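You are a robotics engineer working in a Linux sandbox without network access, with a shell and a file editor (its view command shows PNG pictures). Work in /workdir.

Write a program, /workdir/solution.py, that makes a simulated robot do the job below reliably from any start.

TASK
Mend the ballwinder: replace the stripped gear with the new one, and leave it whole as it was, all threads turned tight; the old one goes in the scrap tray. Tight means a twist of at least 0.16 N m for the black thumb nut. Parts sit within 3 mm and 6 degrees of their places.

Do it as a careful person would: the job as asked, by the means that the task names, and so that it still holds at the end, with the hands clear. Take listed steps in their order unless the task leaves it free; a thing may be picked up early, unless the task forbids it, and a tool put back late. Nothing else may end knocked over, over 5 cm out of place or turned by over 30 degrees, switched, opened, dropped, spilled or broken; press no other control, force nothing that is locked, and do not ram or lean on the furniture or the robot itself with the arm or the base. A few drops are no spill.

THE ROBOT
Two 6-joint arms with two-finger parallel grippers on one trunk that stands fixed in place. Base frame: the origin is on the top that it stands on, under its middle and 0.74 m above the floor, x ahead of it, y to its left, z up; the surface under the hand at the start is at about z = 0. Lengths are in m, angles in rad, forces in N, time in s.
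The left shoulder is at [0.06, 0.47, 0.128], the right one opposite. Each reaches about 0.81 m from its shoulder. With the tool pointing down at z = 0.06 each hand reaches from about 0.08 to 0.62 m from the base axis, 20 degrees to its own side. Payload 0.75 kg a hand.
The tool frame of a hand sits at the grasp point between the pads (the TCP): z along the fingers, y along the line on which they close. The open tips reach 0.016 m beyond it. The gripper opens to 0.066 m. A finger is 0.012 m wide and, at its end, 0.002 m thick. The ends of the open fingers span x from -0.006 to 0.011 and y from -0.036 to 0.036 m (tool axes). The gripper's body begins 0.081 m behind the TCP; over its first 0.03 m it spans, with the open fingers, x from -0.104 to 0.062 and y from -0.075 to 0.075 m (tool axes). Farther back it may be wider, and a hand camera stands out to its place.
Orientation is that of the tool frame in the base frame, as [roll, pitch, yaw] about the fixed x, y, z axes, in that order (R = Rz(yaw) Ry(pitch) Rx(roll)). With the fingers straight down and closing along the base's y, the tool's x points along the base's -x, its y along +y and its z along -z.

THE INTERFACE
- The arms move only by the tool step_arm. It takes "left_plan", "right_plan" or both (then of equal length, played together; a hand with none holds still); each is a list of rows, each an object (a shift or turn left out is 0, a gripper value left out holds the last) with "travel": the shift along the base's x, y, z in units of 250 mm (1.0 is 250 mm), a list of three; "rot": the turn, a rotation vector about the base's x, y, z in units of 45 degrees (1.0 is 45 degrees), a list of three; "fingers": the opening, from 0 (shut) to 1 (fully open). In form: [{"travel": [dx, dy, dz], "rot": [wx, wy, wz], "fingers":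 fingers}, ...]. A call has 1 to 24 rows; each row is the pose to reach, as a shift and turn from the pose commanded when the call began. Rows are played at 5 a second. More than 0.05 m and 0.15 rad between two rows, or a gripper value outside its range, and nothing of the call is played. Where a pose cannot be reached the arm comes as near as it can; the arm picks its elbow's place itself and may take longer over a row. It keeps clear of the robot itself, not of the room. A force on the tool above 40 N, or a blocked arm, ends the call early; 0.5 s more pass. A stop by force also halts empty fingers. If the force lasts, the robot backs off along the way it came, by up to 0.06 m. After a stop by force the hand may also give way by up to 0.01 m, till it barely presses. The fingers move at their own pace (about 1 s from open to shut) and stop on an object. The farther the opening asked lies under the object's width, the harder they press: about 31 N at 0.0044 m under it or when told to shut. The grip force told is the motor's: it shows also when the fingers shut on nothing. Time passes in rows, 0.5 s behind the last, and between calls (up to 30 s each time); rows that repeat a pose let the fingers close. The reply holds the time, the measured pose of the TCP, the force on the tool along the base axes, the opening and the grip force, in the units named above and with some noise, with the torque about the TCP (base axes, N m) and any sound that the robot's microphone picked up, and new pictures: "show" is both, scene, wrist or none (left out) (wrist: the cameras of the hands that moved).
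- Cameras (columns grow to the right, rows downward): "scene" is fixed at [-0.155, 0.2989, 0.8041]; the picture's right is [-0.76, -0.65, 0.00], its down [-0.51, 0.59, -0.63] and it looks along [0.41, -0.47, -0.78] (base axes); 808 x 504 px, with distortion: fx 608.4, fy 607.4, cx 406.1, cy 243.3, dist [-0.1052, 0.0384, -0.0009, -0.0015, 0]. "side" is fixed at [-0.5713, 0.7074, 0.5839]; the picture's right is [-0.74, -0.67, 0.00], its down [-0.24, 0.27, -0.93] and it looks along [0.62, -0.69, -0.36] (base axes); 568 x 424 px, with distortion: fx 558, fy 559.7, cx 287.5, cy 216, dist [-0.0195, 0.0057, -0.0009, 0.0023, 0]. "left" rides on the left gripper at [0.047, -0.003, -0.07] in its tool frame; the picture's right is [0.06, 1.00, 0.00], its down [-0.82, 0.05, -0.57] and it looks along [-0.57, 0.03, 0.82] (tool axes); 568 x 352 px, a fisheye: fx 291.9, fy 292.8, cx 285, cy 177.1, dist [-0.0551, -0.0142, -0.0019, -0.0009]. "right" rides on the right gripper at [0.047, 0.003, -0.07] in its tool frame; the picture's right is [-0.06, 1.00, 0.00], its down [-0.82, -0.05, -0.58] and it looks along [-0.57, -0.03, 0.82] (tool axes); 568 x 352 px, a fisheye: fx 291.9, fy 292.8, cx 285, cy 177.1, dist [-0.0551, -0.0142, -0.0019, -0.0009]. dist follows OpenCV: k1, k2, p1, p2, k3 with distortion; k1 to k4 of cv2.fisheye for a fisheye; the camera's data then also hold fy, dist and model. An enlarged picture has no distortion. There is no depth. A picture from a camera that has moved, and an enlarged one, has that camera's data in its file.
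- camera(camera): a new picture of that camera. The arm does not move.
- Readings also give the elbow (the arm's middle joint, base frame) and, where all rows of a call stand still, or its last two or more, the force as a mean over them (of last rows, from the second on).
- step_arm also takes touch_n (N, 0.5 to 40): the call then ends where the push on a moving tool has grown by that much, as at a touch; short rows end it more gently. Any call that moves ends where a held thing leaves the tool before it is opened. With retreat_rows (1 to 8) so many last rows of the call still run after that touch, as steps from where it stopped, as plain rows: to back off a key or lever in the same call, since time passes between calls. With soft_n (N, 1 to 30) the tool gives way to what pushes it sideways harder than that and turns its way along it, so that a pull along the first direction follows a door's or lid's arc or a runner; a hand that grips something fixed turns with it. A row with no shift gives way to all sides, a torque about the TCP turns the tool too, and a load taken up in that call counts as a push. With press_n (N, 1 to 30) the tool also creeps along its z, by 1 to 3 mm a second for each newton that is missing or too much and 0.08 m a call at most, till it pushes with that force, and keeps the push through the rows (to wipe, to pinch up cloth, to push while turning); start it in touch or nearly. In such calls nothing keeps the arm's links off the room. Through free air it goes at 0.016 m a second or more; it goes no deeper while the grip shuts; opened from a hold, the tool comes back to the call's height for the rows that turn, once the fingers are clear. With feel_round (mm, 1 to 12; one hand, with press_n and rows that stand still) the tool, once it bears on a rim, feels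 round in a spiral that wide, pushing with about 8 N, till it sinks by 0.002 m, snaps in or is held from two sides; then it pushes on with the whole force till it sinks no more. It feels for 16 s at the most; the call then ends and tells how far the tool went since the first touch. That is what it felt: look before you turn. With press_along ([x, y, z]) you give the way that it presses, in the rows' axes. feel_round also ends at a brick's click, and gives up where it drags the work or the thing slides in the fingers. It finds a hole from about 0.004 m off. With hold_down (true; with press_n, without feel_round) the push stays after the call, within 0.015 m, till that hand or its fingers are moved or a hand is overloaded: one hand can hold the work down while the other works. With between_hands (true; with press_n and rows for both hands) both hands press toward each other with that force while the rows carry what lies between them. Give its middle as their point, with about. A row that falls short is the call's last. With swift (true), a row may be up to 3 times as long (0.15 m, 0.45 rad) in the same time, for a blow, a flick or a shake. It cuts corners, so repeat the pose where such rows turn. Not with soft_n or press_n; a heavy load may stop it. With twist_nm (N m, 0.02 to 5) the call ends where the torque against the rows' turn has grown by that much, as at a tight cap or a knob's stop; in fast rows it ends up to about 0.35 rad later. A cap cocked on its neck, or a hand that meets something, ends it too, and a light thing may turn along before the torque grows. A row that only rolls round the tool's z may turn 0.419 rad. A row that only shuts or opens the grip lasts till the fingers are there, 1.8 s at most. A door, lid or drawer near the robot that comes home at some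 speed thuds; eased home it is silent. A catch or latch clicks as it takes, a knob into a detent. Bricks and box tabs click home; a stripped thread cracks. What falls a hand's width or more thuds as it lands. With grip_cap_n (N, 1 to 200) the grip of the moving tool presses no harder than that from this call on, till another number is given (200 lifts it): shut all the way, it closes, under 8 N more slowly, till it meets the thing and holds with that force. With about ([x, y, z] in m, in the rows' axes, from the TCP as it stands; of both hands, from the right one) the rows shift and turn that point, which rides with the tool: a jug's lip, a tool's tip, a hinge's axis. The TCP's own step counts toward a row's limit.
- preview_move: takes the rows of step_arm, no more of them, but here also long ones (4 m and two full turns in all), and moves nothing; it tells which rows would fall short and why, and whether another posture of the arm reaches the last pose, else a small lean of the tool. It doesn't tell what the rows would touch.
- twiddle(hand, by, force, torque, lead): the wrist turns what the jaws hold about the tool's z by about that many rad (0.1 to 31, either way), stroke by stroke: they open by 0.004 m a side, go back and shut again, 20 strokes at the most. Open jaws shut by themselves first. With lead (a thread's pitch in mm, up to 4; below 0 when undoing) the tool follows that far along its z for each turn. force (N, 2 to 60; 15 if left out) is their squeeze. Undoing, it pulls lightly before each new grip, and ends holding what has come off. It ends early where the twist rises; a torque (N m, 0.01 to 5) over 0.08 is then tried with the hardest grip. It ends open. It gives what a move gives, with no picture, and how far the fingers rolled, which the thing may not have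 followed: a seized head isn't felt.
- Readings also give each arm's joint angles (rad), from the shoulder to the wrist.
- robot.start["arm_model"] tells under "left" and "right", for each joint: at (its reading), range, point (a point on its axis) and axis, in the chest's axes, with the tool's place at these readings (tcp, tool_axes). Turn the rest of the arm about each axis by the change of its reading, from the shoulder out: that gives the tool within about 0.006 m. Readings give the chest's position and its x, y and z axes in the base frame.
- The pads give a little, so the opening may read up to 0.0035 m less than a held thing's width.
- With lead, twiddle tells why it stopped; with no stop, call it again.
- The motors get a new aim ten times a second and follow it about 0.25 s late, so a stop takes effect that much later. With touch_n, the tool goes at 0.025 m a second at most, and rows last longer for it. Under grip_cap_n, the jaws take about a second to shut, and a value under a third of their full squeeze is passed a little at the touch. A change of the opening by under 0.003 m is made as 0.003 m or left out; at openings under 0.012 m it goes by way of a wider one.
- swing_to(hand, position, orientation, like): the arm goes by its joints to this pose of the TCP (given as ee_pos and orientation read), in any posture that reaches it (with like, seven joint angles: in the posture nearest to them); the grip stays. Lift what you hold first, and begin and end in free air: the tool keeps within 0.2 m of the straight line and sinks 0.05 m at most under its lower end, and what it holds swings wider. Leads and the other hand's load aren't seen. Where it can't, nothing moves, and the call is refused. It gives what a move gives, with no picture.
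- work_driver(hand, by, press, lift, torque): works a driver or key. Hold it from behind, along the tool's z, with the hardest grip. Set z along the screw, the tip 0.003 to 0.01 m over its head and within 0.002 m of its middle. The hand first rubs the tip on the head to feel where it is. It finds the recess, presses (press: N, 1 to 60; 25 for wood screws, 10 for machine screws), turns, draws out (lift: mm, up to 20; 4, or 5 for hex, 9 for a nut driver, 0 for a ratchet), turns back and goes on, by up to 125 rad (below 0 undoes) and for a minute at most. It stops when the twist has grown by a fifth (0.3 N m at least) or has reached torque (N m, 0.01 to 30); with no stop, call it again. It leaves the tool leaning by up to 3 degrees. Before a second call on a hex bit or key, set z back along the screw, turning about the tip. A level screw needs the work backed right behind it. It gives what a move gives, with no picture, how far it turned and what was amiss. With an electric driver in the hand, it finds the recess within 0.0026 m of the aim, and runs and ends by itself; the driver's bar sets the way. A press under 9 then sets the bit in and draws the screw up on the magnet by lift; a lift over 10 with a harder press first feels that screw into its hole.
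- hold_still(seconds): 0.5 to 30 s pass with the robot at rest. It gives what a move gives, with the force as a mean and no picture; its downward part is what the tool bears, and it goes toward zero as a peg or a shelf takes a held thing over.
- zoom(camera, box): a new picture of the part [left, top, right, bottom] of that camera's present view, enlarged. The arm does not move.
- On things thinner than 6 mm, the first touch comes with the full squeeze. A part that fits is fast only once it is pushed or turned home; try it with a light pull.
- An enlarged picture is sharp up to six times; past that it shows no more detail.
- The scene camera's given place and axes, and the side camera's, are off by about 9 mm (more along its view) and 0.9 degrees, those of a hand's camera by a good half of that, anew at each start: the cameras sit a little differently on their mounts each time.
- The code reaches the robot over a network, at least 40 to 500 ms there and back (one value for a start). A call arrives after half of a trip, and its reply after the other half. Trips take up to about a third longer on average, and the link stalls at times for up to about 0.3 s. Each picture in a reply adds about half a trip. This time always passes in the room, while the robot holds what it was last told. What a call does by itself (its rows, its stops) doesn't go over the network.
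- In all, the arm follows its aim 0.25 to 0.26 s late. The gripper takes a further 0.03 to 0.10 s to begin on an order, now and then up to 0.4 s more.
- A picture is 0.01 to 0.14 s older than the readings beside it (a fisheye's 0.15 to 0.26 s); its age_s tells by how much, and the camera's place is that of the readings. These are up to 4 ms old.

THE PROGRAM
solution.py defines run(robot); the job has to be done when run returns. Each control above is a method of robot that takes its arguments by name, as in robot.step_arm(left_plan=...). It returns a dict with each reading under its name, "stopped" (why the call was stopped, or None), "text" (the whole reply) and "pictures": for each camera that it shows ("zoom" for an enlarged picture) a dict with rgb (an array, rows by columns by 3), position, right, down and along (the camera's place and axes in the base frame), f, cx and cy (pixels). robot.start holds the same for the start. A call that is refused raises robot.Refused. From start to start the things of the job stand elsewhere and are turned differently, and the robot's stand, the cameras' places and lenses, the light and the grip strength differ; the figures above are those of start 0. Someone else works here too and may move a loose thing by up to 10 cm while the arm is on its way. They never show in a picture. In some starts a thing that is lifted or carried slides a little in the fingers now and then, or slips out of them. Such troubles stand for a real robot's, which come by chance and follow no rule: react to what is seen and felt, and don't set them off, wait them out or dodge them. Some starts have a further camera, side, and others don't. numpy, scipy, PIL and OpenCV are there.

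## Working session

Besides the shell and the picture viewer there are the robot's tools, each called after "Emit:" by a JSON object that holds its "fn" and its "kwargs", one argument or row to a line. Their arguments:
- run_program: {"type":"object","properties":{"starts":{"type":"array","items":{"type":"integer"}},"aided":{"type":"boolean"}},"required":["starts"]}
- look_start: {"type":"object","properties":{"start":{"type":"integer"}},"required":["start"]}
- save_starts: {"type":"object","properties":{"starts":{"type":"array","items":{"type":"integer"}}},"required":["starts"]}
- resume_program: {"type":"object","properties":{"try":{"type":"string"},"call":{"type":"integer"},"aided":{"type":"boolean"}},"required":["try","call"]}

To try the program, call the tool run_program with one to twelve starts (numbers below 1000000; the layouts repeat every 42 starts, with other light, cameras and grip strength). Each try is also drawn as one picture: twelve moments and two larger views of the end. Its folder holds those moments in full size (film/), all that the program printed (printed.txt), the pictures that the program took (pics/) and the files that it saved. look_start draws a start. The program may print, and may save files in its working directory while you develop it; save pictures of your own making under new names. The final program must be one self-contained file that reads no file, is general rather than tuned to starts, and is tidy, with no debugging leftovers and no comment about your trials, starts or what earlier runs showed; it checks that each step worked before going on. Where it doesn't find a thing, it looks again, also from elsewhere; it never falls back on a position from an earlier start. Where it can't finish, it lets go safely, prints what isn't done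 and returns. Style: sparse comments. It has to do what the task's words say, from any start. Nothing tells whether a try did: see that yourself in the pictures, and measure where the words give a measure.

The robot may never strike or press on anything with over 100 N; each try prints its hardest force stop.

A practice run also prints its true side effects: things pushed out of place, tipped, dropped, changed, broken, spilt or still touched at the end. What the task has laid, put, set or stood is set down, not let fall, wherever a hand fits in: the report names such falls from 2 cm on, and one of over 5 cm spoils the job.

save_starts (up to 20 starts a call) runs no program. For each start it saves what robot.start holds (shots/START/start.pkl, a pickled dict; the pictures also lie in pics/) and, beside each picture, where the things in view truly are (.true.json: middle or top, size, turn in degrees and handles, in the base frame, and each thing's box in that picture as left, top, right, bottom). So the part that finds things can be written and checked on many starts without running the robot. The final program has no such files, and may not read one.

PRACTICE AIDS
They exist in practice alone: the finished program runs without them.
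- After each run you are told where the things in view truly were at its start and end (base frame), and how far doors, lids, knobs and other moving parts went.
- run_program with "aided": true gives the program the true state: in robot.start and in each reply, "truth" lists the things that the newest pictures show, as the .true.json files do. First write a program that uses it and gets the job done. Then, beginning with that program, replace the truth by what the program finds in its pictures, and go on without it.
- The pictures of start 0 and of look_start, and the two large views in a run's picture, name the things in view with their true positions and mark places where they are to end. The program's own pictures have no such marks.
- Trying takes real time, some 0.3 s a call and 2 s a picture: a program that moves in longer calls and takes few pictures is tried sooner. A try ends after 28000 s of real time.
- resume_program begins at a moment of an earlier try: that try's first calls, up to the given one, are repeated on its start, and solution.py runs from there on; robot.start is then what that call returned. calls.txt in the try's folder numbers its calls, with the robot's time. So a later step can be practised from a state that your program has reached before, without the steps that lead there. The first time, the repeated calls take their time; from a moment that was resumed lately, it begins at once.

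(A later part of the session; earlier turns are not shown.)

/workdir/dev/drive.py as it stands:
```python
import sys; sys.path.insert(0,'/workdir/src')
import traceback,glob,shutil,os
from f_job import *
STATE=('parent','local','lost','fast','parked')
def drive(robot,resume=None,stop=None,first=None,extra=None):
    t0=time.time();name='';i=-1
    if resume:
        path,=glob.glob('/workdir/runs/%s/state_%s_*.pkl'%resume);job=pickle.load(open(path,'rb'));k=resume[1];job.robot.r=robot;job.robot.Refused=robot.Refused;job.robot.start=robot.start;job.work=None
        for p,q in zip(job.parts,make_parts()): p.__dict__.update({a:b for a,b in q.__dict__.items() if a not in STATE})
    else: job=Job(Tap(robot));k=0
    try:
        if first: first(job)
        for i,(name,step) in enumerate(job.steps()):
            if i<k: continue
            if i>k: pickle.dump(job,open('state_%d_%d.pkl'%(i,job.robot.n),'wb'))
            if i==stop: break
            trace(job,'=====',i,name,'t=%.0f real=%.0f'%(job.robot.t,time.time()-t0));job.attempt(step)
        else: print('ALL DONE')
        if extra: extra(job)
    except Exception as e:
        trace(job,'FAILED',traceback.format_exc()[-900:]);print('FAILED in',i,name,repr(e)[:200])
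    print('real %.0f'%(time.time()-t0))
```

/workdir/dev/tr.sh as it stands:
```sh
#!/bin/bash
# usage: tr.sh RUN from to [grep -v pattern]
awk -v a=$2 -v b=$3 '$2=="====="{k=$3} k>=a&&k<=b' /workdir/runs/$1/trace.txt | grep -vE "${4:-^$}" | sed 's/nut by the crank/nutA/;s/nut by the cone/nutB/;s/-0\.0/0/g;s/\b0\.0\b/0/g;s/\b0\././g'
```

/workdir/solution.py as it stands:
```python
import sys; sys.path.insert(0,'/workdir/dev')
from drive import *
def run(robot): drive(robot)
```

View /workdir/dev/b.png

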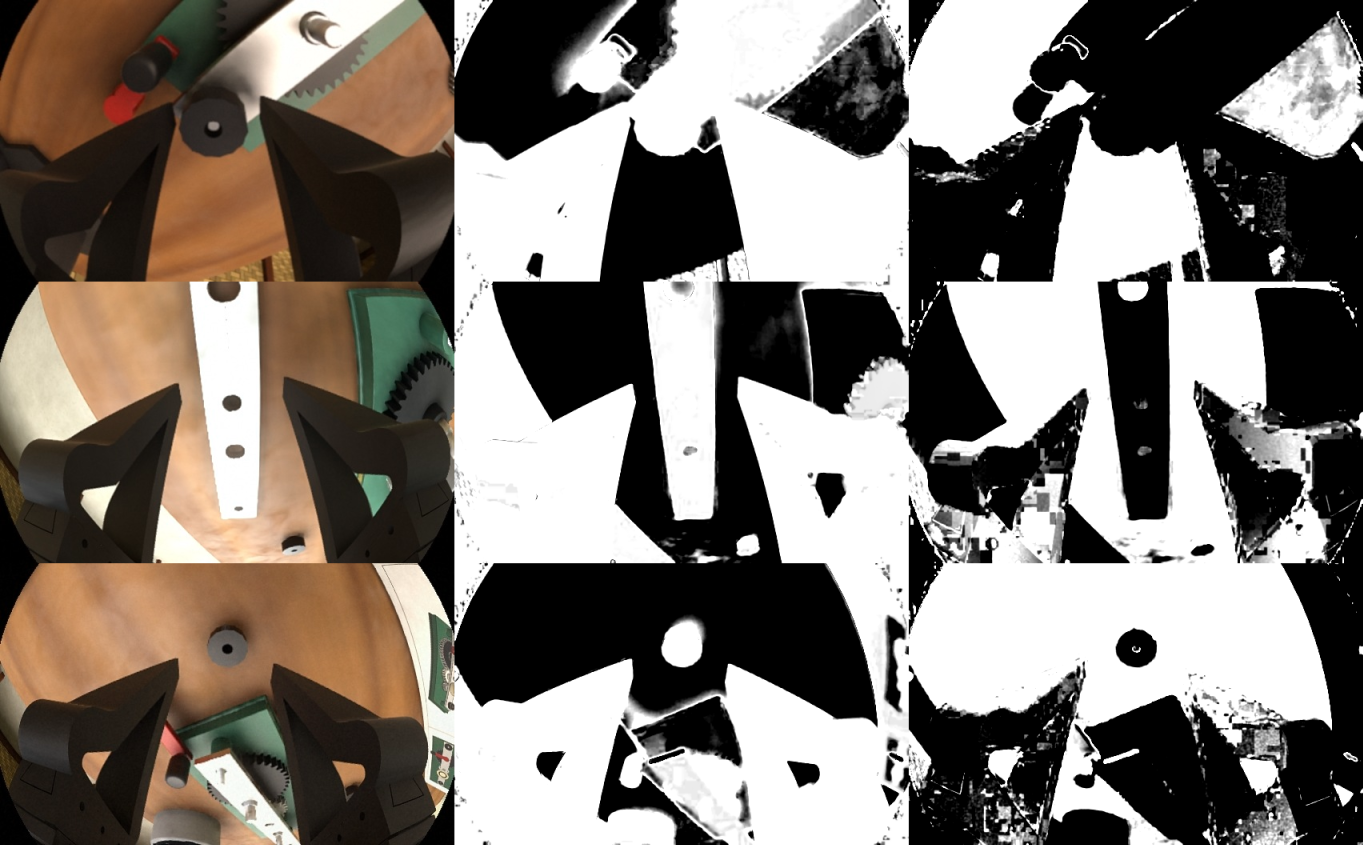

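```bash
cd /workdir; grep -l preview runs/*/solution.py dev/*.py | head; grep -h -i -m3 "short\|posture" runs/0{04,05,06,07,08,09,10,11}*/printed.txt | head -8 | cut -c1-600; bash dev/tr.sh 030_start15 7 7 'sink|look|spot|locate' | cut -c1-150 | tail -24;  bash dev/tr.sh 030_start12 7 7 'look' | cut -c1-150 | sed -n '32,90p'
```

```text
runs/006_start0/solution.py
dev/h.py
{'stopped': None, 'text': 'right hand would fall short: row 1 (row 1: the arm is stretched; short by 0.654 m and 0.0 rad; no clear posture reaches the last pose from here)', 'right hand would fall short': 'row 1 (row 1: the arm is stretched; short by 0.654 m and 0.0 rad; no clear posture reaches the last pose from here)', 'truth': [{'name': 'large drive gear', 'centre': [0.14, 0.097, 0.035], 'size': [0.071, 0.071, 0.056], 'yaw': -90.0, 'tilt': 0, 'foot_top_z': [0.007, 0.063]}, {'name': 'spindle pinion', 'centre': [0.14, 0.009, 0.035], 'size': [0.023, 0.023, 0.056], 'yaw': -90.0, 'tilt': 0, 'fo
   #23 step_arm: right hand out of reach, approached as far as the arm can: row 7 (row 7: the arm would meet the other arm; short by 0.019 m and 0.0 rad) / stops so far: 1, the hardest at 40 N
   #27 step_arm: right hand out of reach, approached as far as the arm can: row 1 (row 1: the arm would meet the other arm; short by 0.006 m and 0.0 rad) / stops so far: 1, the hardest at 40 N
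   #28 step_arm: right hand out of reach, approached as far as the arm can: row 1 (row 1: the arm would meet the other arm; short by 0.005 m and 0.0 rad) / stops so far: 1, the hardest at 40 N
25 left hand would fall short: row 11 (row 11: the arm would meet the other arm; short by 0.005 m and 0.0 rad; no clear posture reaches the last pose from here; it does with the tool turned by [-0.035, 0.227, -0.122] rad about the base axes)
   #20 step_arm: left hand out of reach, approached as far as the arm can: row 8 (row 8: the arm would meet the other arm; short by 0.013 m and 0.035 rad) / the right wrist leant on something, up to 15 N
   #24 step_arm: left hand out of reach, approached as far as the arm can: row 1 (row 1: the arm would meet the other arm; short by 0.006 m and 0.017 rad) / the right wrist leant on something, up to 15 N
   #25 step_arm: left hand out of reach, approached as far as the arm can: row 1 (row 1: the arm would meet the other arm; short by 0.005 m and 0.017 rad) / the right wrist leant on something, up to 14 N
579 !! step_arm right hand out of reach, approached as far as the arm can: row 1 (row 1: the arm would meet the robot's body; short by .007 m and 0 ra
580 !! step_arm right hand out of reach, approached as far as the arm can: row 1 (row 1: the arm would meet the robot's body; short by .008 m and 0 ra
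581 !! step_arm right hand out of reach, approached as far as the arm can: row 1 (row 1: the arm would meet the robot's body; short by .008 m and 0 ra
582 !! step_arm right hand out of reach, approached as far as the arm can: row 1 (row 1: the arm would meet the robot's body; short by .008 m and 0 ra
583 !! step_arm right hand out of reach, approached as far as the arm can: row 1 (row 1: the arm would meet the robot's body; short by .008 m and 0 ra
583 hand round r tip [141.5 -124.0 17.9] ax [-.2 .9] roll -2.4 F [-.8 1.3 3.4] Tz 02 op 57.9
584 hand shut r tip [142.2 -124.0 15.5] ax [-.2 .4] roll -2.4 F [.1 .9 1.7] Tz 01 op 16.6
584 SETBACK the fingers missed the new gear
586 route right [140.0 -291.3 250.0] roll .2 lack 0 z [129.0 250.0]
589 route right [22.0 -157.9 125.0] roll 0 lack 0 z [254.4 125.0]
594 route right [3.3 -123.3 70.2] roll -.5 lack 0 z [130.2 130.2]
599 wood cone .93 GONE
599 route right [15.6 -93.4 120.0] roll -.6 lack 0 z [127.9 127.9]
604 SETBACK the cone isn't where it was
606 route right [140.0 -291.3 250.0] roll .2 lack 0 z [157.6 250.0]
609 route right [47.4 -247.9 125.0] roll .6 lack 0 z [250.3 125.0]
614 route right [11.9 -233.9 104.9] roll 0 lack 0 z [124.9 124.9]
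619 route right [14.9 -93.5 120.0] roll -.6 lack 0 z [127.3 127.3]
624 route right [14.8 -93.5 70.6] roll -.6 lack 0 z [120.9 110.6]
637 hand round r tip [144.4 -124.6 2.6] ax [-.1 -.2] roll -.6 F [-.5 1.0 3.0] Tz .03 op 57.9
638 hand shut r tip [144.6 -125.2 1.7] ax [-.1 -.3] roll -.6 F [.1 -.8 8.0] Tz .02 op 36.5
638 hand up r tip [144.6 -125.2 1.7] ax [-.1 -.3] roll -.6 F [.1 -.8 8.0] Tz .02 op 36.5
642 route right [139.1 41.3 86.1] roll .4 lack 1 z [124.3 124.3]
665 LANDED [-.4 .9 21.1 -.2 0 .2]
651   sink [-.8 -.3 36.4 .1 .1 0] [1.0 5.2 .7]
652   sink [-.6 .1 34.9 .4 0 0] [1.0 3.1 .4]
653   sink [-.7 -.5 31.0 .4 .1 -.3] [-.2 -2.7 .4]
654   sink [-.8 -1.1 31.4 .2 .1 -.4] [-.1 -4.0 -.8]
655   sink [-1.1 -2.1 30.6 -.1 .2 0] [-1.4 -8.4 .2]
656   sink [-.9 -1.3 30.1 -.1 .2 0] [-.8 -9.3 -1.1]
657   sink [-.4 -.6 28.0 -.1 .2 .1] [-.9 -8.4 .3]
658   sink [-.2 -.5 28.0 -.1 .2 0] [-1.8 -13.6 2.1]
659   sink [-.2 -.5 28.0 -.1 .2 0] [-1.9 -8.4 6.7]
660   sink [-.2 -.2 27.8 -.1 .2 0] [-1.8 -7.9 6.6]
661   sink [-.2 .5 27.4 .1 .1 0] [-1.6 -8.8 7.3]
662   sink [-.3 1.0 26.9 .1 0 0] [-1.3 -7.7 8.1]
665 locate new gear [.4 -1.9 .4 -13.3 -2.5 -1.2] .86 .88 True true-est [-.7 .5 .1] tilt 13
665 LANDED [.1 -1.0 25.2 -13.2 -2.5 -1.1]
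665   sink [.1 -1.0 25.2 -13.2 -2.5 -1.1] [-1.2 -9.5 6.7]
666   sink [-.3 -1.0 22.6 -9.2 -1.9 -.4] [-.8 .7 5.3]
667   sink [.1 -.9 20.8 -6.7 -1.4 -.3] [-.9 -2.4 6.4]
668   sink [-.1 -.9 17.2 -4.6 -1.2 -.1] [-1.3 -1.2 4.3]
669   sink [.1 -.7 9.5 -3.2 -.8 0] [.5 4.6 -.2]
670   sink [0 -.1 3.2 -2.0 -.7 0] [.6 6.6 -.3]
671   sink [.1 -.4 .1 -1.4 -.6 -.1] [1.8 8.2 -1.2]
672   sink [0 -.4 .3 -.7 -.3 0] [.2 6.0 1.7]
673   sink [.1 -.2 0 -.1 -.3 0] [1.2 4.5 3.9]
674   sink [.1 -.2 0 .1 -.2 0] [1.2 .4 9.2]
677 locate new gear [0 -.2 .1 -.5 -.1 -.4] .88 .80 True true-est [.5 .1 .3] tilt 0
682 locate new gear [0 .1 -.2 -.1 .1 0] .87 .81 True true-est [.6 .1 .5] tilt 0
```

```bash
cd /workdir; for s in 0 2 8 12 15 17 22 35; do echo "start $s"; awk '$2=="====="{k=$3} /LANDED/{printf "%s:%s ",k,$0} /SNAP/{printf "%s:%s %s %s ",k,$3,$4,$5}' runs/030_start$s/trace.txt | sed 's/[0-9]* LANDED //g;s/-0\.0/0/g;s/\b0\.0\b/0/g;s/\b0\././g'; echo; grep drift runs/030_start$s/trace.txt | tr -d '[]' | awk '$3>2||$3<-2{printf "%s:%s ",$1,$3}'; echo; done; grep -c "False" runs/030_start*/trace.txt
```

```text
start 0
7:[-.1 -1.0 22.9 -9.4 -1.0 -2.2] 8:[-.8 -1.0 17.9 0 -.1 0] 8:[.6 -1.1 17.9 0 -.2 .1] 8:[.4 .6 17.3 -.1 0 .2] 8:[-.2 .8 12.7 .1 -.1 .1] 9:[.3 .8 6.5 .1 .2 -.2] 10:[.1 -.7 7.1 -.6 0 0] 11:[.3 -.8 0 -.1 -1.9 .3] 11:SNAP True h=-1.1 12:[.5 .5 1.7 .3 -.2 .6] 12:SNAP True h=.4 
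178:2.5 189:2.4 
start 2
7:[-.1 -.8 22.9 -.3 .1 .2] 8:[-.3 1.3 12.7 .3 0 -.1] 9:[-.2 .6 6.7 .1 0 .2] 10:[-.1 -.6 7.2 -.5 0 -.5] 11:[.2 -.8 .4 -.7 -1.0 .1] 11:SNAP True h=-.7 12:[.3 1.0 1.2 -.2 0 .2] 12:SNAP True h=.1 
937:2.2 
start 8
7:[0 .8 19.1 .4 -.2 -.2] 8:[.3 -.5 9.1 .6 0 .2] 9:[-.2 -.9 7.1 -.3 0 .1] 10:[-.5 .7 7.6 .7 -.1 0] 11:[0 .5 -1.3 -.1 3.4 -.1] 11:SNAP True h=-1.3 12:[-.5 .1 1.1 .1 -.1 .1] 12:SNAP True h=.2 
954:2.3 985:2.8 
start 12
7:[.1 -1.0 25.2 -13.2 -2.5 -1.1] 8:[0 .2 10.4 -.3 .1 -.1] 9:[-.2 .4 6.7 -.2 -.2 .2] 10:[-.1 .3 12.5 -.4 -.1 0] 10:[-.2 -.6 7.1 -.5 .1 -.3] 11:[1.0 -.7 12.0 -.2 -.3 0] 11:[.8 -1.2 11.9 -.4 .1 .2] 11:[-.1 -.9 -1.1 -.2 0 -.1] 11:SNAP True h=-2.2 12:[-.1 .9 2.3 .6 -.4 -.5] 12:SNAP True h=1.5 
182:2.1 
start 15
7:[-.4 .9 21.1 -.2 0 .2] 8:[.3 0 17.7 -.1 0 -.1] 8:[-.2 .5 17.2 -.2 0 .1] 8:[1.0 .1 17.9 -.2 .1 .1] 8:[-1.3 .9 12.2 3.1 .1 .2] 8:[.4 -3.9 24.1 -.2 -.1 .1] 8:[.7 .6 17.2 -.1 0 -.1] 8:[-1.5 -.8 17.9 -.1 0 .2] 8:[1.7 -1.3 18.0 -.1 -.2 .1] 8:[.1 .9 10.6 -.6 -.1 .1] 9:[-.3 .4 6.6 0 -.1 .4] 10:[.1 0 9.3 -.3 0 0] 10:[0 -.7 6.8 -.4 .2 -.3] 11:[.2 -.9 -.2 .1 0 -.3] 11:SNAP True h=-1.3 12:[-.3 1.1 3.0 .6 -.3 0] 12:SNAP True h=1.8 
1210:2.9 1241:2.3 
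start 17
7:[-.3 -.2 22.8 .2 .1 0] 8:[.2 .5 7.9 .3 .2 0] 9:[-.4 .7 6.4 .3 -.1 .4] 10:[-.3 -.6 7.0 -.5 0 -.5] 11:[0 -.6 -.7 -.5 .6 .2] 11:SNAP True h=-1.6 12:[.6 .9 1.7 -.3 -.5 -2.5] 12:SNAP True h=.6 
227:2.2 
start 22
7:[0 -.9 20.9 -.6 0 -.3] 

start 35
7:[.1 -1.1 23.1 -.4 0 -.3] 8:[-.3 0 11.8 .2 0 0] 9:[-.4 -.8 6.5 .1 0 -.9] 10:[.1 .7 7.4 .3 -.2 .1] 11:[0 .6 -.5 .4 .3 0] 11:SNAP True h=-1.6 12:[1.4 -.6 15.9 0 -.1 -.1] 12:[.7 .1 16.0 0 -.3 -.2] 12:[.8 0 16.0 0 -.2 .3] 12:[-.3 .8 16.1 -.2 -.2 .1] 12:[.3 -1.5 3.1 -.5 .1 .2] 12:SNAP True h=2.3 
223:-3.9 1213:2.1 
runs/030_start0/trace.txt:2
runs/030_start12/trace.txt:4
runs/030_start15/trace.txt:8
runs/030_start17/trace.txt:0
runs/030_start2/trace.txt:1
runs/030_start22/trace.txt:29
runs/030_start35/trace.txt:36
runs/030_start8/trace.txt:3
```

```bash
cd /workdir; bash dev/tr.sh 030_start15 8 8 'look' | cut -c1-130 | sed 's/true-est//;s/locate bridge/loc/;s/  sink//' | sed -n '9,75p'; echo ...; bash dev/tr.sh 030_start15 8 8 'look' | cut -c1-130 | tail -16
```

```text
700 hand up l tip [-182.5 -100.6 1.4] ax [0 0] roll .1 F [.8 3.7 13.7] Tz 03 op 27.5
704 loc [0 -.1 -.2 -.6 -.1 0] .88 .94 True  [1 3.1 -1.2] tilt 0
704 route left [139.2 44.5 101.8] roll -.2 lack 0 z [95.9 101.8]
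709 loc [0 .2 .2 0 0 0] .86 .97 True  [1.3 .3 -.7] tilt 1
716 loc [0 -.1 -.1 0 0 0] .86 .97 True  [1.9 -.2 -0] tilt 0
718  [.6 -.4 24.1 -.1 0 0] [-.2 1.1 .4]
719  [.3 -.5 20.5 -.2 0 -.1] [0 -.5 2.3]
720  [.2 -.2 18.9 -.2 0 -.1] [.5 -1.2 2.9]
721  [.3 -.1 18.1 -.2 0 -.1] [1.4 0 4.6]
722  [.3 -.1 18.0 -.2 0 -.1] [0 1.4 11.2]
725 loc [0 .1 .1 .2 0 0] .87 .97 True  [2 .7 .3] tilt 0
725 LANDED [.3 0 17.7 -.1 0 -.1]
732 loc [0 .1 .1 0 0 0] .84 .97 True  [1.9 -0 -.5] tilt 1
736 loc [0 -.2 -.1 0 0 0] .84 .97 True  [1.6 -.2 -.6] tilt 1
739  [-.3 -.3 26.2 -.1 -.1 .1] [1.5 -.8 .9]
740  [-.3 -.2 22.3 0 0 .1] [.4 -.6 1.8]
741  [-.6 -.2 19.3 0 0 .1] [-.1 -.6 1.2]
742  [-.4 .3 17.4 0 0 .1] [-.9 .5 3.7]
743  [-.4 .3 17.4 0 0 .1] [-1.0 1.4 9.5]
746 loc [0 .1 0 -.2 0 0] .87 .97 True  [1.5 .2 -.2] tilt 0
746 LANDED [-.2 .5 17.2 -.2 0 .1]
752 loc [0 0 0 0 .1 0] .85 .97 True  [1.7 0 -.4] tilt 1
756 loc [0 0 0 0 0 0] .84 .97 True  [1.8 .5 -.5] tilt 1
759  [-.1 .1 26.2 0 .2 .1] [-.8 2.0 .3]
760  [0 -.5 23.0 -.1 .2 .1] [.6 -1.4 2.7]
761  [.1 -.9 20.8 -.1 .2 .2] [1.4 -.3 2.0]
762  [0 -.6 20.5 -.1 .2 .2] [1.7 -3.1 1.1]
763  [.2 -.1 19.1 -.1 .2 .2] [.7 -3.5 1.1]
764  [.2 0 18.2 -.1 .1 .1] [-.2 3.6 2.8]
765  [.2 0 18.2 -.1 .1 .1] [-.1 .1 6.4]
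766  [.2 0 18.2 -.1 .1 .1] [-.6 .8 10.2]
769 loc [0 0 .1 -.1 0 0] .86 .97 True  [2.1 -0 .1] tilt 0
769 LANDED [1.0 .1 17.9 -.2 .1 .1]
777 loc [0 0 0 0 0 0] .84 .97 True  [1.5 .7 -.1] tilt 1
781 loc [0 0 .1 0 0 0] .86 .97 True  [1.8 .5 -.1] tilt 1
783  [0 .1 25.7 -.3 -.1 -.1] [.1 -.8 2.3]
784  [-.1 .1 21.4 -.1 -.1 -.1] [-.3 -.6 1.0]
785  [-.9 .7 17.8 .1 .1 .2] [-.5 -.1 2.0]
786  [-1.1 .7 16.7 0 .1 .2] [0 -1.3 2.5]
787  [-.9 .6 15.0 .1 .1 .2] [-.5 -.4 3.0]
788  [-.7 .3 12.4 .1 .1 .1] [.6 2.0 3.6]
791 loc [0 0 .1 3.0 0 .1] .85 .98 True  [1.7 .3 -.2] tilt 3
791 LANDED [-1.3 .9 12.2 3.1 .1 .2]
796 loc [0 0 0 1.6 0 0] .87 .98 True  [1.5 .3 .6] tilt 6
800 loc [0 0 0 0 0 0] .87 .97 True  [2.3 .3 -.1] tilt 0
804  [0 -.1 26.4 .1 0 -.1] [-2.3 6.3 -1.3]
805  [.1 -2.3 24.3 -.1 0 0] [-.5 1.8 .1]
806  [.2 -2.8 24.2 -.3 0 .2] [.1 -.9 9.8]
809 loc [0 0 0 .1 0 0] .88 .96 True  [2.1 .6 -.1] tilt 1
809 LANDED [.4 -3.9 24.1 -.2 -.1 .1]
815 loc [0 0 -.1 .1 0 0] .87 .97 True  [1.6 .4 -.4] tilt 1
820 loc [0 0 .1 0 0 0] .85 .97 True  [2.2 .2 .1] tilt 0
824  [-.7 1.1 24.4 .3 -.2 0] [-.9 1.8 -2.1]
825  [0 -.4 22.7 -.2 .1 -.2] [-.2 -.5 2.4]
826  [.1 -.5 19.8 -.2 0 -.1] [-.1 -.5 .8]
827  [0 .1 18.3 -.2 .1 -.2] [.4 -1.0 1.5]
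828  [.1 -.5 17.1 -.2 .1 -.1] [0 .5 9.4]
831 loc [0 0 0 0 0 0] .86 .97 True  [1.6 .3 -.2] tilt 0
831 LANDED [.7 .6 17.2 -.1 0 -.1]
837 loc [0 -.2 -.1 0 0 0] .88 .97 True  [1.6 .9 -0] tilt 1
841 loc [0 .2 0 -.1 0 0] .87 .97 True  [1.9 0 -.2] tilt 1
843  [-.5 -.1 25.5 .1 .2 .1] [-.4 1.0 .8]
844  [.1 0 21.2 .4 .1 .1] [0 -1.4 .8]
845  [.3 -.1 19.4 .2 .1 .1] [.6 -1.5 1.2]
846  [.1 -.4 18.1 0 -.1 .2] [.5 -.9 3.2]
847  [.1 -.4 18.0 0 -.1 .2] [.4 -1.8 8.9]
850 loc [0 0 0 -.1 0 0] .89 .97 True  [2.2 .5 .1] tilt 0
...
889   sink [-.4 -.6 21.9 -.2 -.1 .1] [.3 -2.1 -1.0]
890   sink [-.2 .4 20.9 -.1 0 .1] [.4 -3.5 .1]
891   sink [-.3 1.4 19.8 0 0 .1] [.1 .5 1.0]
892   sink [-.4 1.1 19.1 .1 0 .1] [-.6 3.2 0]
893   sink [-.3 1.2 17.8 .2 .1 0] [-1.8 4.4 .2]
894   sink [.1 -.5 17.3 -.2 0 .1] [-1.3 2.6 .7]
895   sink [.4 -1.1 15.3 -.2 0 .1] [.2 -.9 2.6]
896   sink [.4 -1.0 13.6 -.3 0 0] [.7 -1.1 1.5]
897   sink [.2 -1.0 11.0 -.3 0 0] [-.2 -1.5 1.4]
900 locate bridge [0 0 -.1 -.3 0 0] .89 .97 True true-est [1.9 -0 .4] tilt 1
900 LANDED [.1 .9 10.6 -.6 -.1 .1]
900   sink [.1 .9 10.6 -.6 -.1 .1] [1.4 -.7 2.6]
901   sink [.3 1.0 7.3 -.3 0 .1] [-.4 2.4 3.1]
902   sink [.5 1.1 6.4 -.3 0 .1] [-1.3 8.9 9.3]
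905 locate bridge [0 0 0 0 0 0] .87 .97 True true-est [1.9 .8 .6] tilt 0
911 locate bridge [-.1 .5 -6.2 .4 .1 -.2] .81 .99 True true-est [2.5 -.1 -.2] tilt 0
```

```bash
cd /workdir && ls -la . src dev && wc -l src/*.py && cat solution.py dev/drive.py src/devlog.py dev/ed.py
```

```text
.:
total 36
drwxr-xr-x  8 agent agent 4096 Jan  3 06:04 .
drwxr-xr-x 22 root  root  4096 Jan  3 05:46 ..
drwxr-xr-x  6 agent agent 4096 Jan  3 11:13 dev
drwxr-xr-x  2 agent agent 4096 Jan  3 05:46 pics
drwxr-xr-x 52 agent agent 4096 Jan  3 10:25 runs
drwxr-xr-x 62 agent agent 4096 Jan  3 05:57 shots
-rw-r--r--  1 agent agent   95 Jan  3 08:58 solution.py
drwxr-xr-x  3 agent agent 4096 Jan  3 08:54 src
drwxr-xr-x  3 agent agent 4096 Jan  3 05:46 start0

dev:
total 23472
drwxr-xr-x 6 agent agent    4096 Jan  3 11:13 .
drwxr-xr-x 8 agent agent    4096 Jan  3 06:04 ..
drwxr-xr-x 2 agent agent    4096 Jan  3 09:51 __pycache__
-rw-r--r-- 1 agent agent 1258623 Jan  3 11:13 a.png
-rw-r--r-- 1 agent agent  904363 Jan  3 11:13 b.png
-rw-r--r-- 1 agent agent  886889 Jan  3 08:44 b12.png
-rw-r--r-- 1 agent agent  886522 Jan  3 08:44 b14.png
-rw-r--r-- 1 agent agent  887620 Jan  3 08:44 b16.png
-rw-r--r-- 1 agent agent  381474 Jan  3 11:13 c.png
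-rw-r--r-- 1 agent agent    2089 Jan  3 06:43 clear.py
-rw-r--r-- 1 agent agent     928 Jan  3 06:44 clear2.py
-rw-r--r-- 1 agent agent    1733 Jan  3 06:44 clear3.py
-rw-r--r-- 1 agent agent    1975 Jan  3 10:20 cstat.py
-rw-r--r-- 1 agent agent  429714 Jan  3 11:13 d.png
-rw-r--r-- 1 agent agent    3073 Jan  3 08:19 draw.py
-rw-r--r-- 1 agent agent     715 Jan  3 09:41 drift.py
-rw-r--r-- 1 agent agent    1175 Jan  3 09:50 drive.py
-rw-r--r-- 1 agent agent     925 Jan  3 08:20 ed.py
-rw-r--r-- 1 agent agent     649 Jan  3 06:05 ex.py
-rw-r--r-- 1 agent agent    2636 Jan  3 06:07 fing.py
-rw-r--r-- 1 agent agent     656 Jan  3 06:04 fr.py
-rw-r--r-- 1 agent agent    1002 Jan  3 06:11 fr2.py
-rw-r--r-- 1 agent agent   10667 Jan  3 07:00 h.py
-rw-r--r-- 1 agent agent    1153 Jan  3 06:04 kin.py
-rw-r--r-- 1 agent agent    1009 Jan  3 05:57 look.py
-rw-r--r-- 1 agent agent 3618156 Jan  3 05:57 m0.png
-rw-r--r-- 1 agent agent 3545461 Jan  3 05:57 m1.png
-rw-r--r-- 1 agent agent 3608027 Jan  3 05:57 m2.png
-rw-r--r-- 1 agent agent 3651960 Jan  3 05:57 m3.png
-rw-r--r-- 1 agent agent 3582722 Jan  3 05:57 m4.png
-rw-r--r-- 1 agent agent    1752 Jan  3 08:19 meas.py
-rw-r--r-- 1 agent agent     780 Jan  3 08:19 meas2.py
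-rw-r--r-- 1 agent agent     979 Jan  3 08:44 meas3.py
-rw-r--r-- 1 agent agent     646 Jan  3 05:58 mont.py
-rw-r--r-- 1 agent agent  228498 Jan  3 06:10 obs.pkl
-rw-r--r-- 1 agent agent     539 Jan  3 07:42 orth.py
-rw-r--r-- 1 agent agent    1156 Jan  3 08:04 ov.py
drwxr-xr-x 3 agent agent    4096 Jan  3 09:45 src_028
drwxr-xr-x 2 agent agent    4096 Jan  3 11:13 src_030
drwxr-xr-x 3 agent agent    4096 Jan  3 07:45 src_old
-rw-r--r-- 1 agent agent    1097 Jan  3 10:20 t_find.py
-rw-r--r-- 1 agent agent    1100 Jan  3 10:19 t_spot.py
-rw-r--r-- 1 agent agent    1054 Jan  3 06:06 tips.py
-rw-r--r-- 1 agent agent     370 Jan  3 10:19 tone.py
-rwxr-xr-x 1 agent agent     253 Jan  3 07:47 tr.sh
-rw-r--r-- 1 agent agent    2850 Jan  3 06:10 wind.py

src:
total 112
drwxr-xr-x 3 agent agent  4096 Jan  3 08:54 .
drwxr-xr-x 8 agent agent  4096 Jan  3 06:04 ..
drwxr-xr-x 2 agent agent  4096 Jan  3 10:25 __pycache__
-rw-r--r-- 1 agent agent  1760 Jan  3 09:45 a_geom.py
-rw-r--r-- 1 agent agent 18660 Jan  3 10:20 b_view.py
-rw-r--r-- 1 agent agent  6961 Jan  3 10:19 c_shapes.py
-rw-r--r-- 1 agent agent 10078 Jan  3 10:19 d_hand.py
-rw-r--r-- 1 agent agent  2845 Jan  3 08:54 devlog.py
-rw-r--r-- 1 agent agent 20798 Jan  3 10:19 e_bench.py
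-rw-r--r-- 1 agent agent 25449 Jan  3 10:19 f_job.py
   86 src/a_geom.py
  392 src/b_view.py
  153 src/c_shapes.py
  227 src/d_hand.py
   38 src/devlog.py
  371 src/e_bench.py
  527 src/f_job.py
 1794 total
import sys; sys.path.insert(0,'/workdir/dev')
from drive import *
def run(robot): drive(robot)
import sys; sys.path.insert(0,'/workdir/src')
import traceback,glob,shutil,os
from f_job import *
STATE=('parent','local','lost','fast','parked')
def drive(robot,resume=None,stop=None,first=None,extra=None):
    t0=time.time();name='';i=-1
    if resume:
        path,=glob.glob('/workdir/runs/%s/state_%s_*.pkl'%resume);job=pickle.load(open(path,'rb'));k=resume[1];job.robot.r=robot;job.robot.Refused=robot.Refused;job.robot.start=robot.start;job.work=None
        for p,q in zip(job.parts,make_parts()): p.__dict__.update({a:b for a,b in q.__dict__.items() if a not in STATE})
    else: job=Job(Tap(robot));k=0
    try:
        if first: first(job)
        for i,(name,step) in enumerate(job.steps()):
            if i<k: continue
            if i>k: pickle.dump(job,open('state_%d_%d.pkl'%(i,job.robot.n),'wb'))
            if i==stop: break
            trace(job,'=====',i,name,'t=%.0f real=%.0f'%(job.robot.t,time.time()-t0));job.attempt(step)
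        else: print('ALL DONE')
        if extra: extra(job)
    except Exception as e:
        trace(job,'FAILED',traceback.format_exc()[-900:]);print('FAILED in',i,name,repr(e)[:200])
    print('real %.0f'%(time.time()-t0))
import numpy as np, pickle, time
from a_geom import *
f=lambda v:'['+' '.join('%.1f'%x for x in np.ravel(v))+']'
fg=lambda d:f(np.array(d)/([MM]*3+[DEG]*3))
NAMES={'base':'ballwinder base','tray':'scrap tray','cone':'winding cone','crank':'ballwinder crank','bridge':'bridge plate','nut by the crank':'black thumb nut','nut by the cone':'black thumb nut'}
MID={'cone':(0,0,.045),'crank':(0,-.0207,.024),'bridge':(0,0,.003),'tray':(0,0,.0125),'nut by the crank':(0,0,.0073),'nut by the cone':(0,0,.0073)}
T0=time.time()
def truerel(b,part,T):
    tr=b.robot.truth;B=tr.get('ballwinder base');c=tr.get(NAMES.get(part.name,part.name))
    if not B or not c: return ''
    B=B[0];mine=apply(inv(b.winder.pose)@T,MID.get(part.name,(0,0,.01)));Wt=inv(flat(*B['centre'][:2],0,B['yaw']*DEG))
    t=min(c,key=lambda t:norm(apply(Wt,t['centre'])-mine))
    return 'true-est %s tilt %s'%(f((apply(Wt,t['centre'])-mine)/MM).replace('.0',''),t['tilt'])
def trace(b,tag,*a):
    if tag=='look':
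        h,s,*a=a;a=[h.name[0]]+a
        with open('looks.pkl','ab') as o: pickle.dump(dict(n=b.robot.n,hand=h.name,camera=s.camera,mount=h.mount,opening=h.opening,W=b.winder.pose,q=h.q,reading=h.reading,parts={p.name:p.pose for p in b.others()},fitted=[p.name for p in b.parts if p.parent is b.winder],V=[(cv2.imencode('.jpg',v.rgb.astype(np.uint8),[1,93])[1],v.f,v.centre,v.dist) for v in s.views]),o)
    if tag in('locate','spot'):
        p,T,*a=a;a=[p.name,fg(gap(p.pose,T)) if p.local is not None else f(T[:3,3]/MM),*a,truerel(b,p,T)]
        with open('looks.pkl','ab') as o: pickle.dump(dict(n=b.robot.n,part=p.name,pose=T),o)
    if tag=='hand':
        h,*a=a;a=[*a,h.name[0],'tip',f(apply(inv(b.winder.pose)@h.pose,(.0025,0,.016))*1e3),'ax',f(h.pose[:2,2]/DEG),'roll %.1f'%h.roll(h.pose),'F',f(h.force),'Tz %.2f op %.1f'%(h.torque[2],h.opening*1e3)]
    with open('trace.txt','a') as o: print(b.robot.n,tag,*a,file=o)
class Tap:
    def __init__(s,robot,n=0): s.r=robot;s.n=n;s.start=robot.start;s.Refused=robot.Refused;s.truth={};s.t=0
    def __getstate__(s): return dict(n=s.n,truth=s.truth,t=s.t)
    def __getattr__(s,k):
        if k.startswith('__') or k=='r': raise AttributeError(k)
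        def call(**a):
            s.n+=1;r=getattr(s.r,k)(**a);new={};s.t=r.get('t',s.t)
            for t in r.get('truth') or []:
                if 'centre' in t: new.setdefault(t['name'],[]).append(t)
            s.truth.update(new)
            ex=[l for l in r['text'].split('\n') if l and not l.startswith(('left_','right_','chest','t:','taken','left joints','right joints','stops so far')) and 'times; it' not in l]
            if ex and k!='preview_move':
                with open('trace.txt','a') as o: print(s.n,'!!',k,' / '.join(ex)[:230].replace('; the commanded pose is now the measured one',''),file=o)
            return r
        return call
import sys,re
def sub(path,old,new,count=1):
    s=open(path).read()
    assert s.count(old)>=1,(path,old[:60])
    assert count!=1 or s.count(old)==1,('multi',path,old[:60])
    open(path,'w').write(s.replace(old,new))
def setdef(path,name,new):
    """replace def `name` (function or method) with new text"""
    L=open(path).read().split('\n')
    idx=[i for i,l in enumerate(L) if re.match(r'\s*def %s\('%name,l)]
    assert len(idx)==1,(path,name,idx)
    i=idx[0];ind=len(L[i])-len(L[i].lstrip());j=i+1
    while j<len(L) and (not L[j].strip() or len(L[j])-len(L[j].lstrip())>ind): j+=1
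    while not L[j-1].strip(): j-=1
    if not new.strip():
        while j<len(L) and not L[j].strip(): j+=1
        L[i:j]=[]
    else: L[i:j]=new.strip('\n').split('\n')
    open(path,'w').write('\n'.join(L).rstrip('\n')+'\n')
A,B,C,D,E,F=['/workdir/src/%s.py'%n for n in('a_geom','b_view','c_shapes','d_hand','e_bench','f_job')]
```

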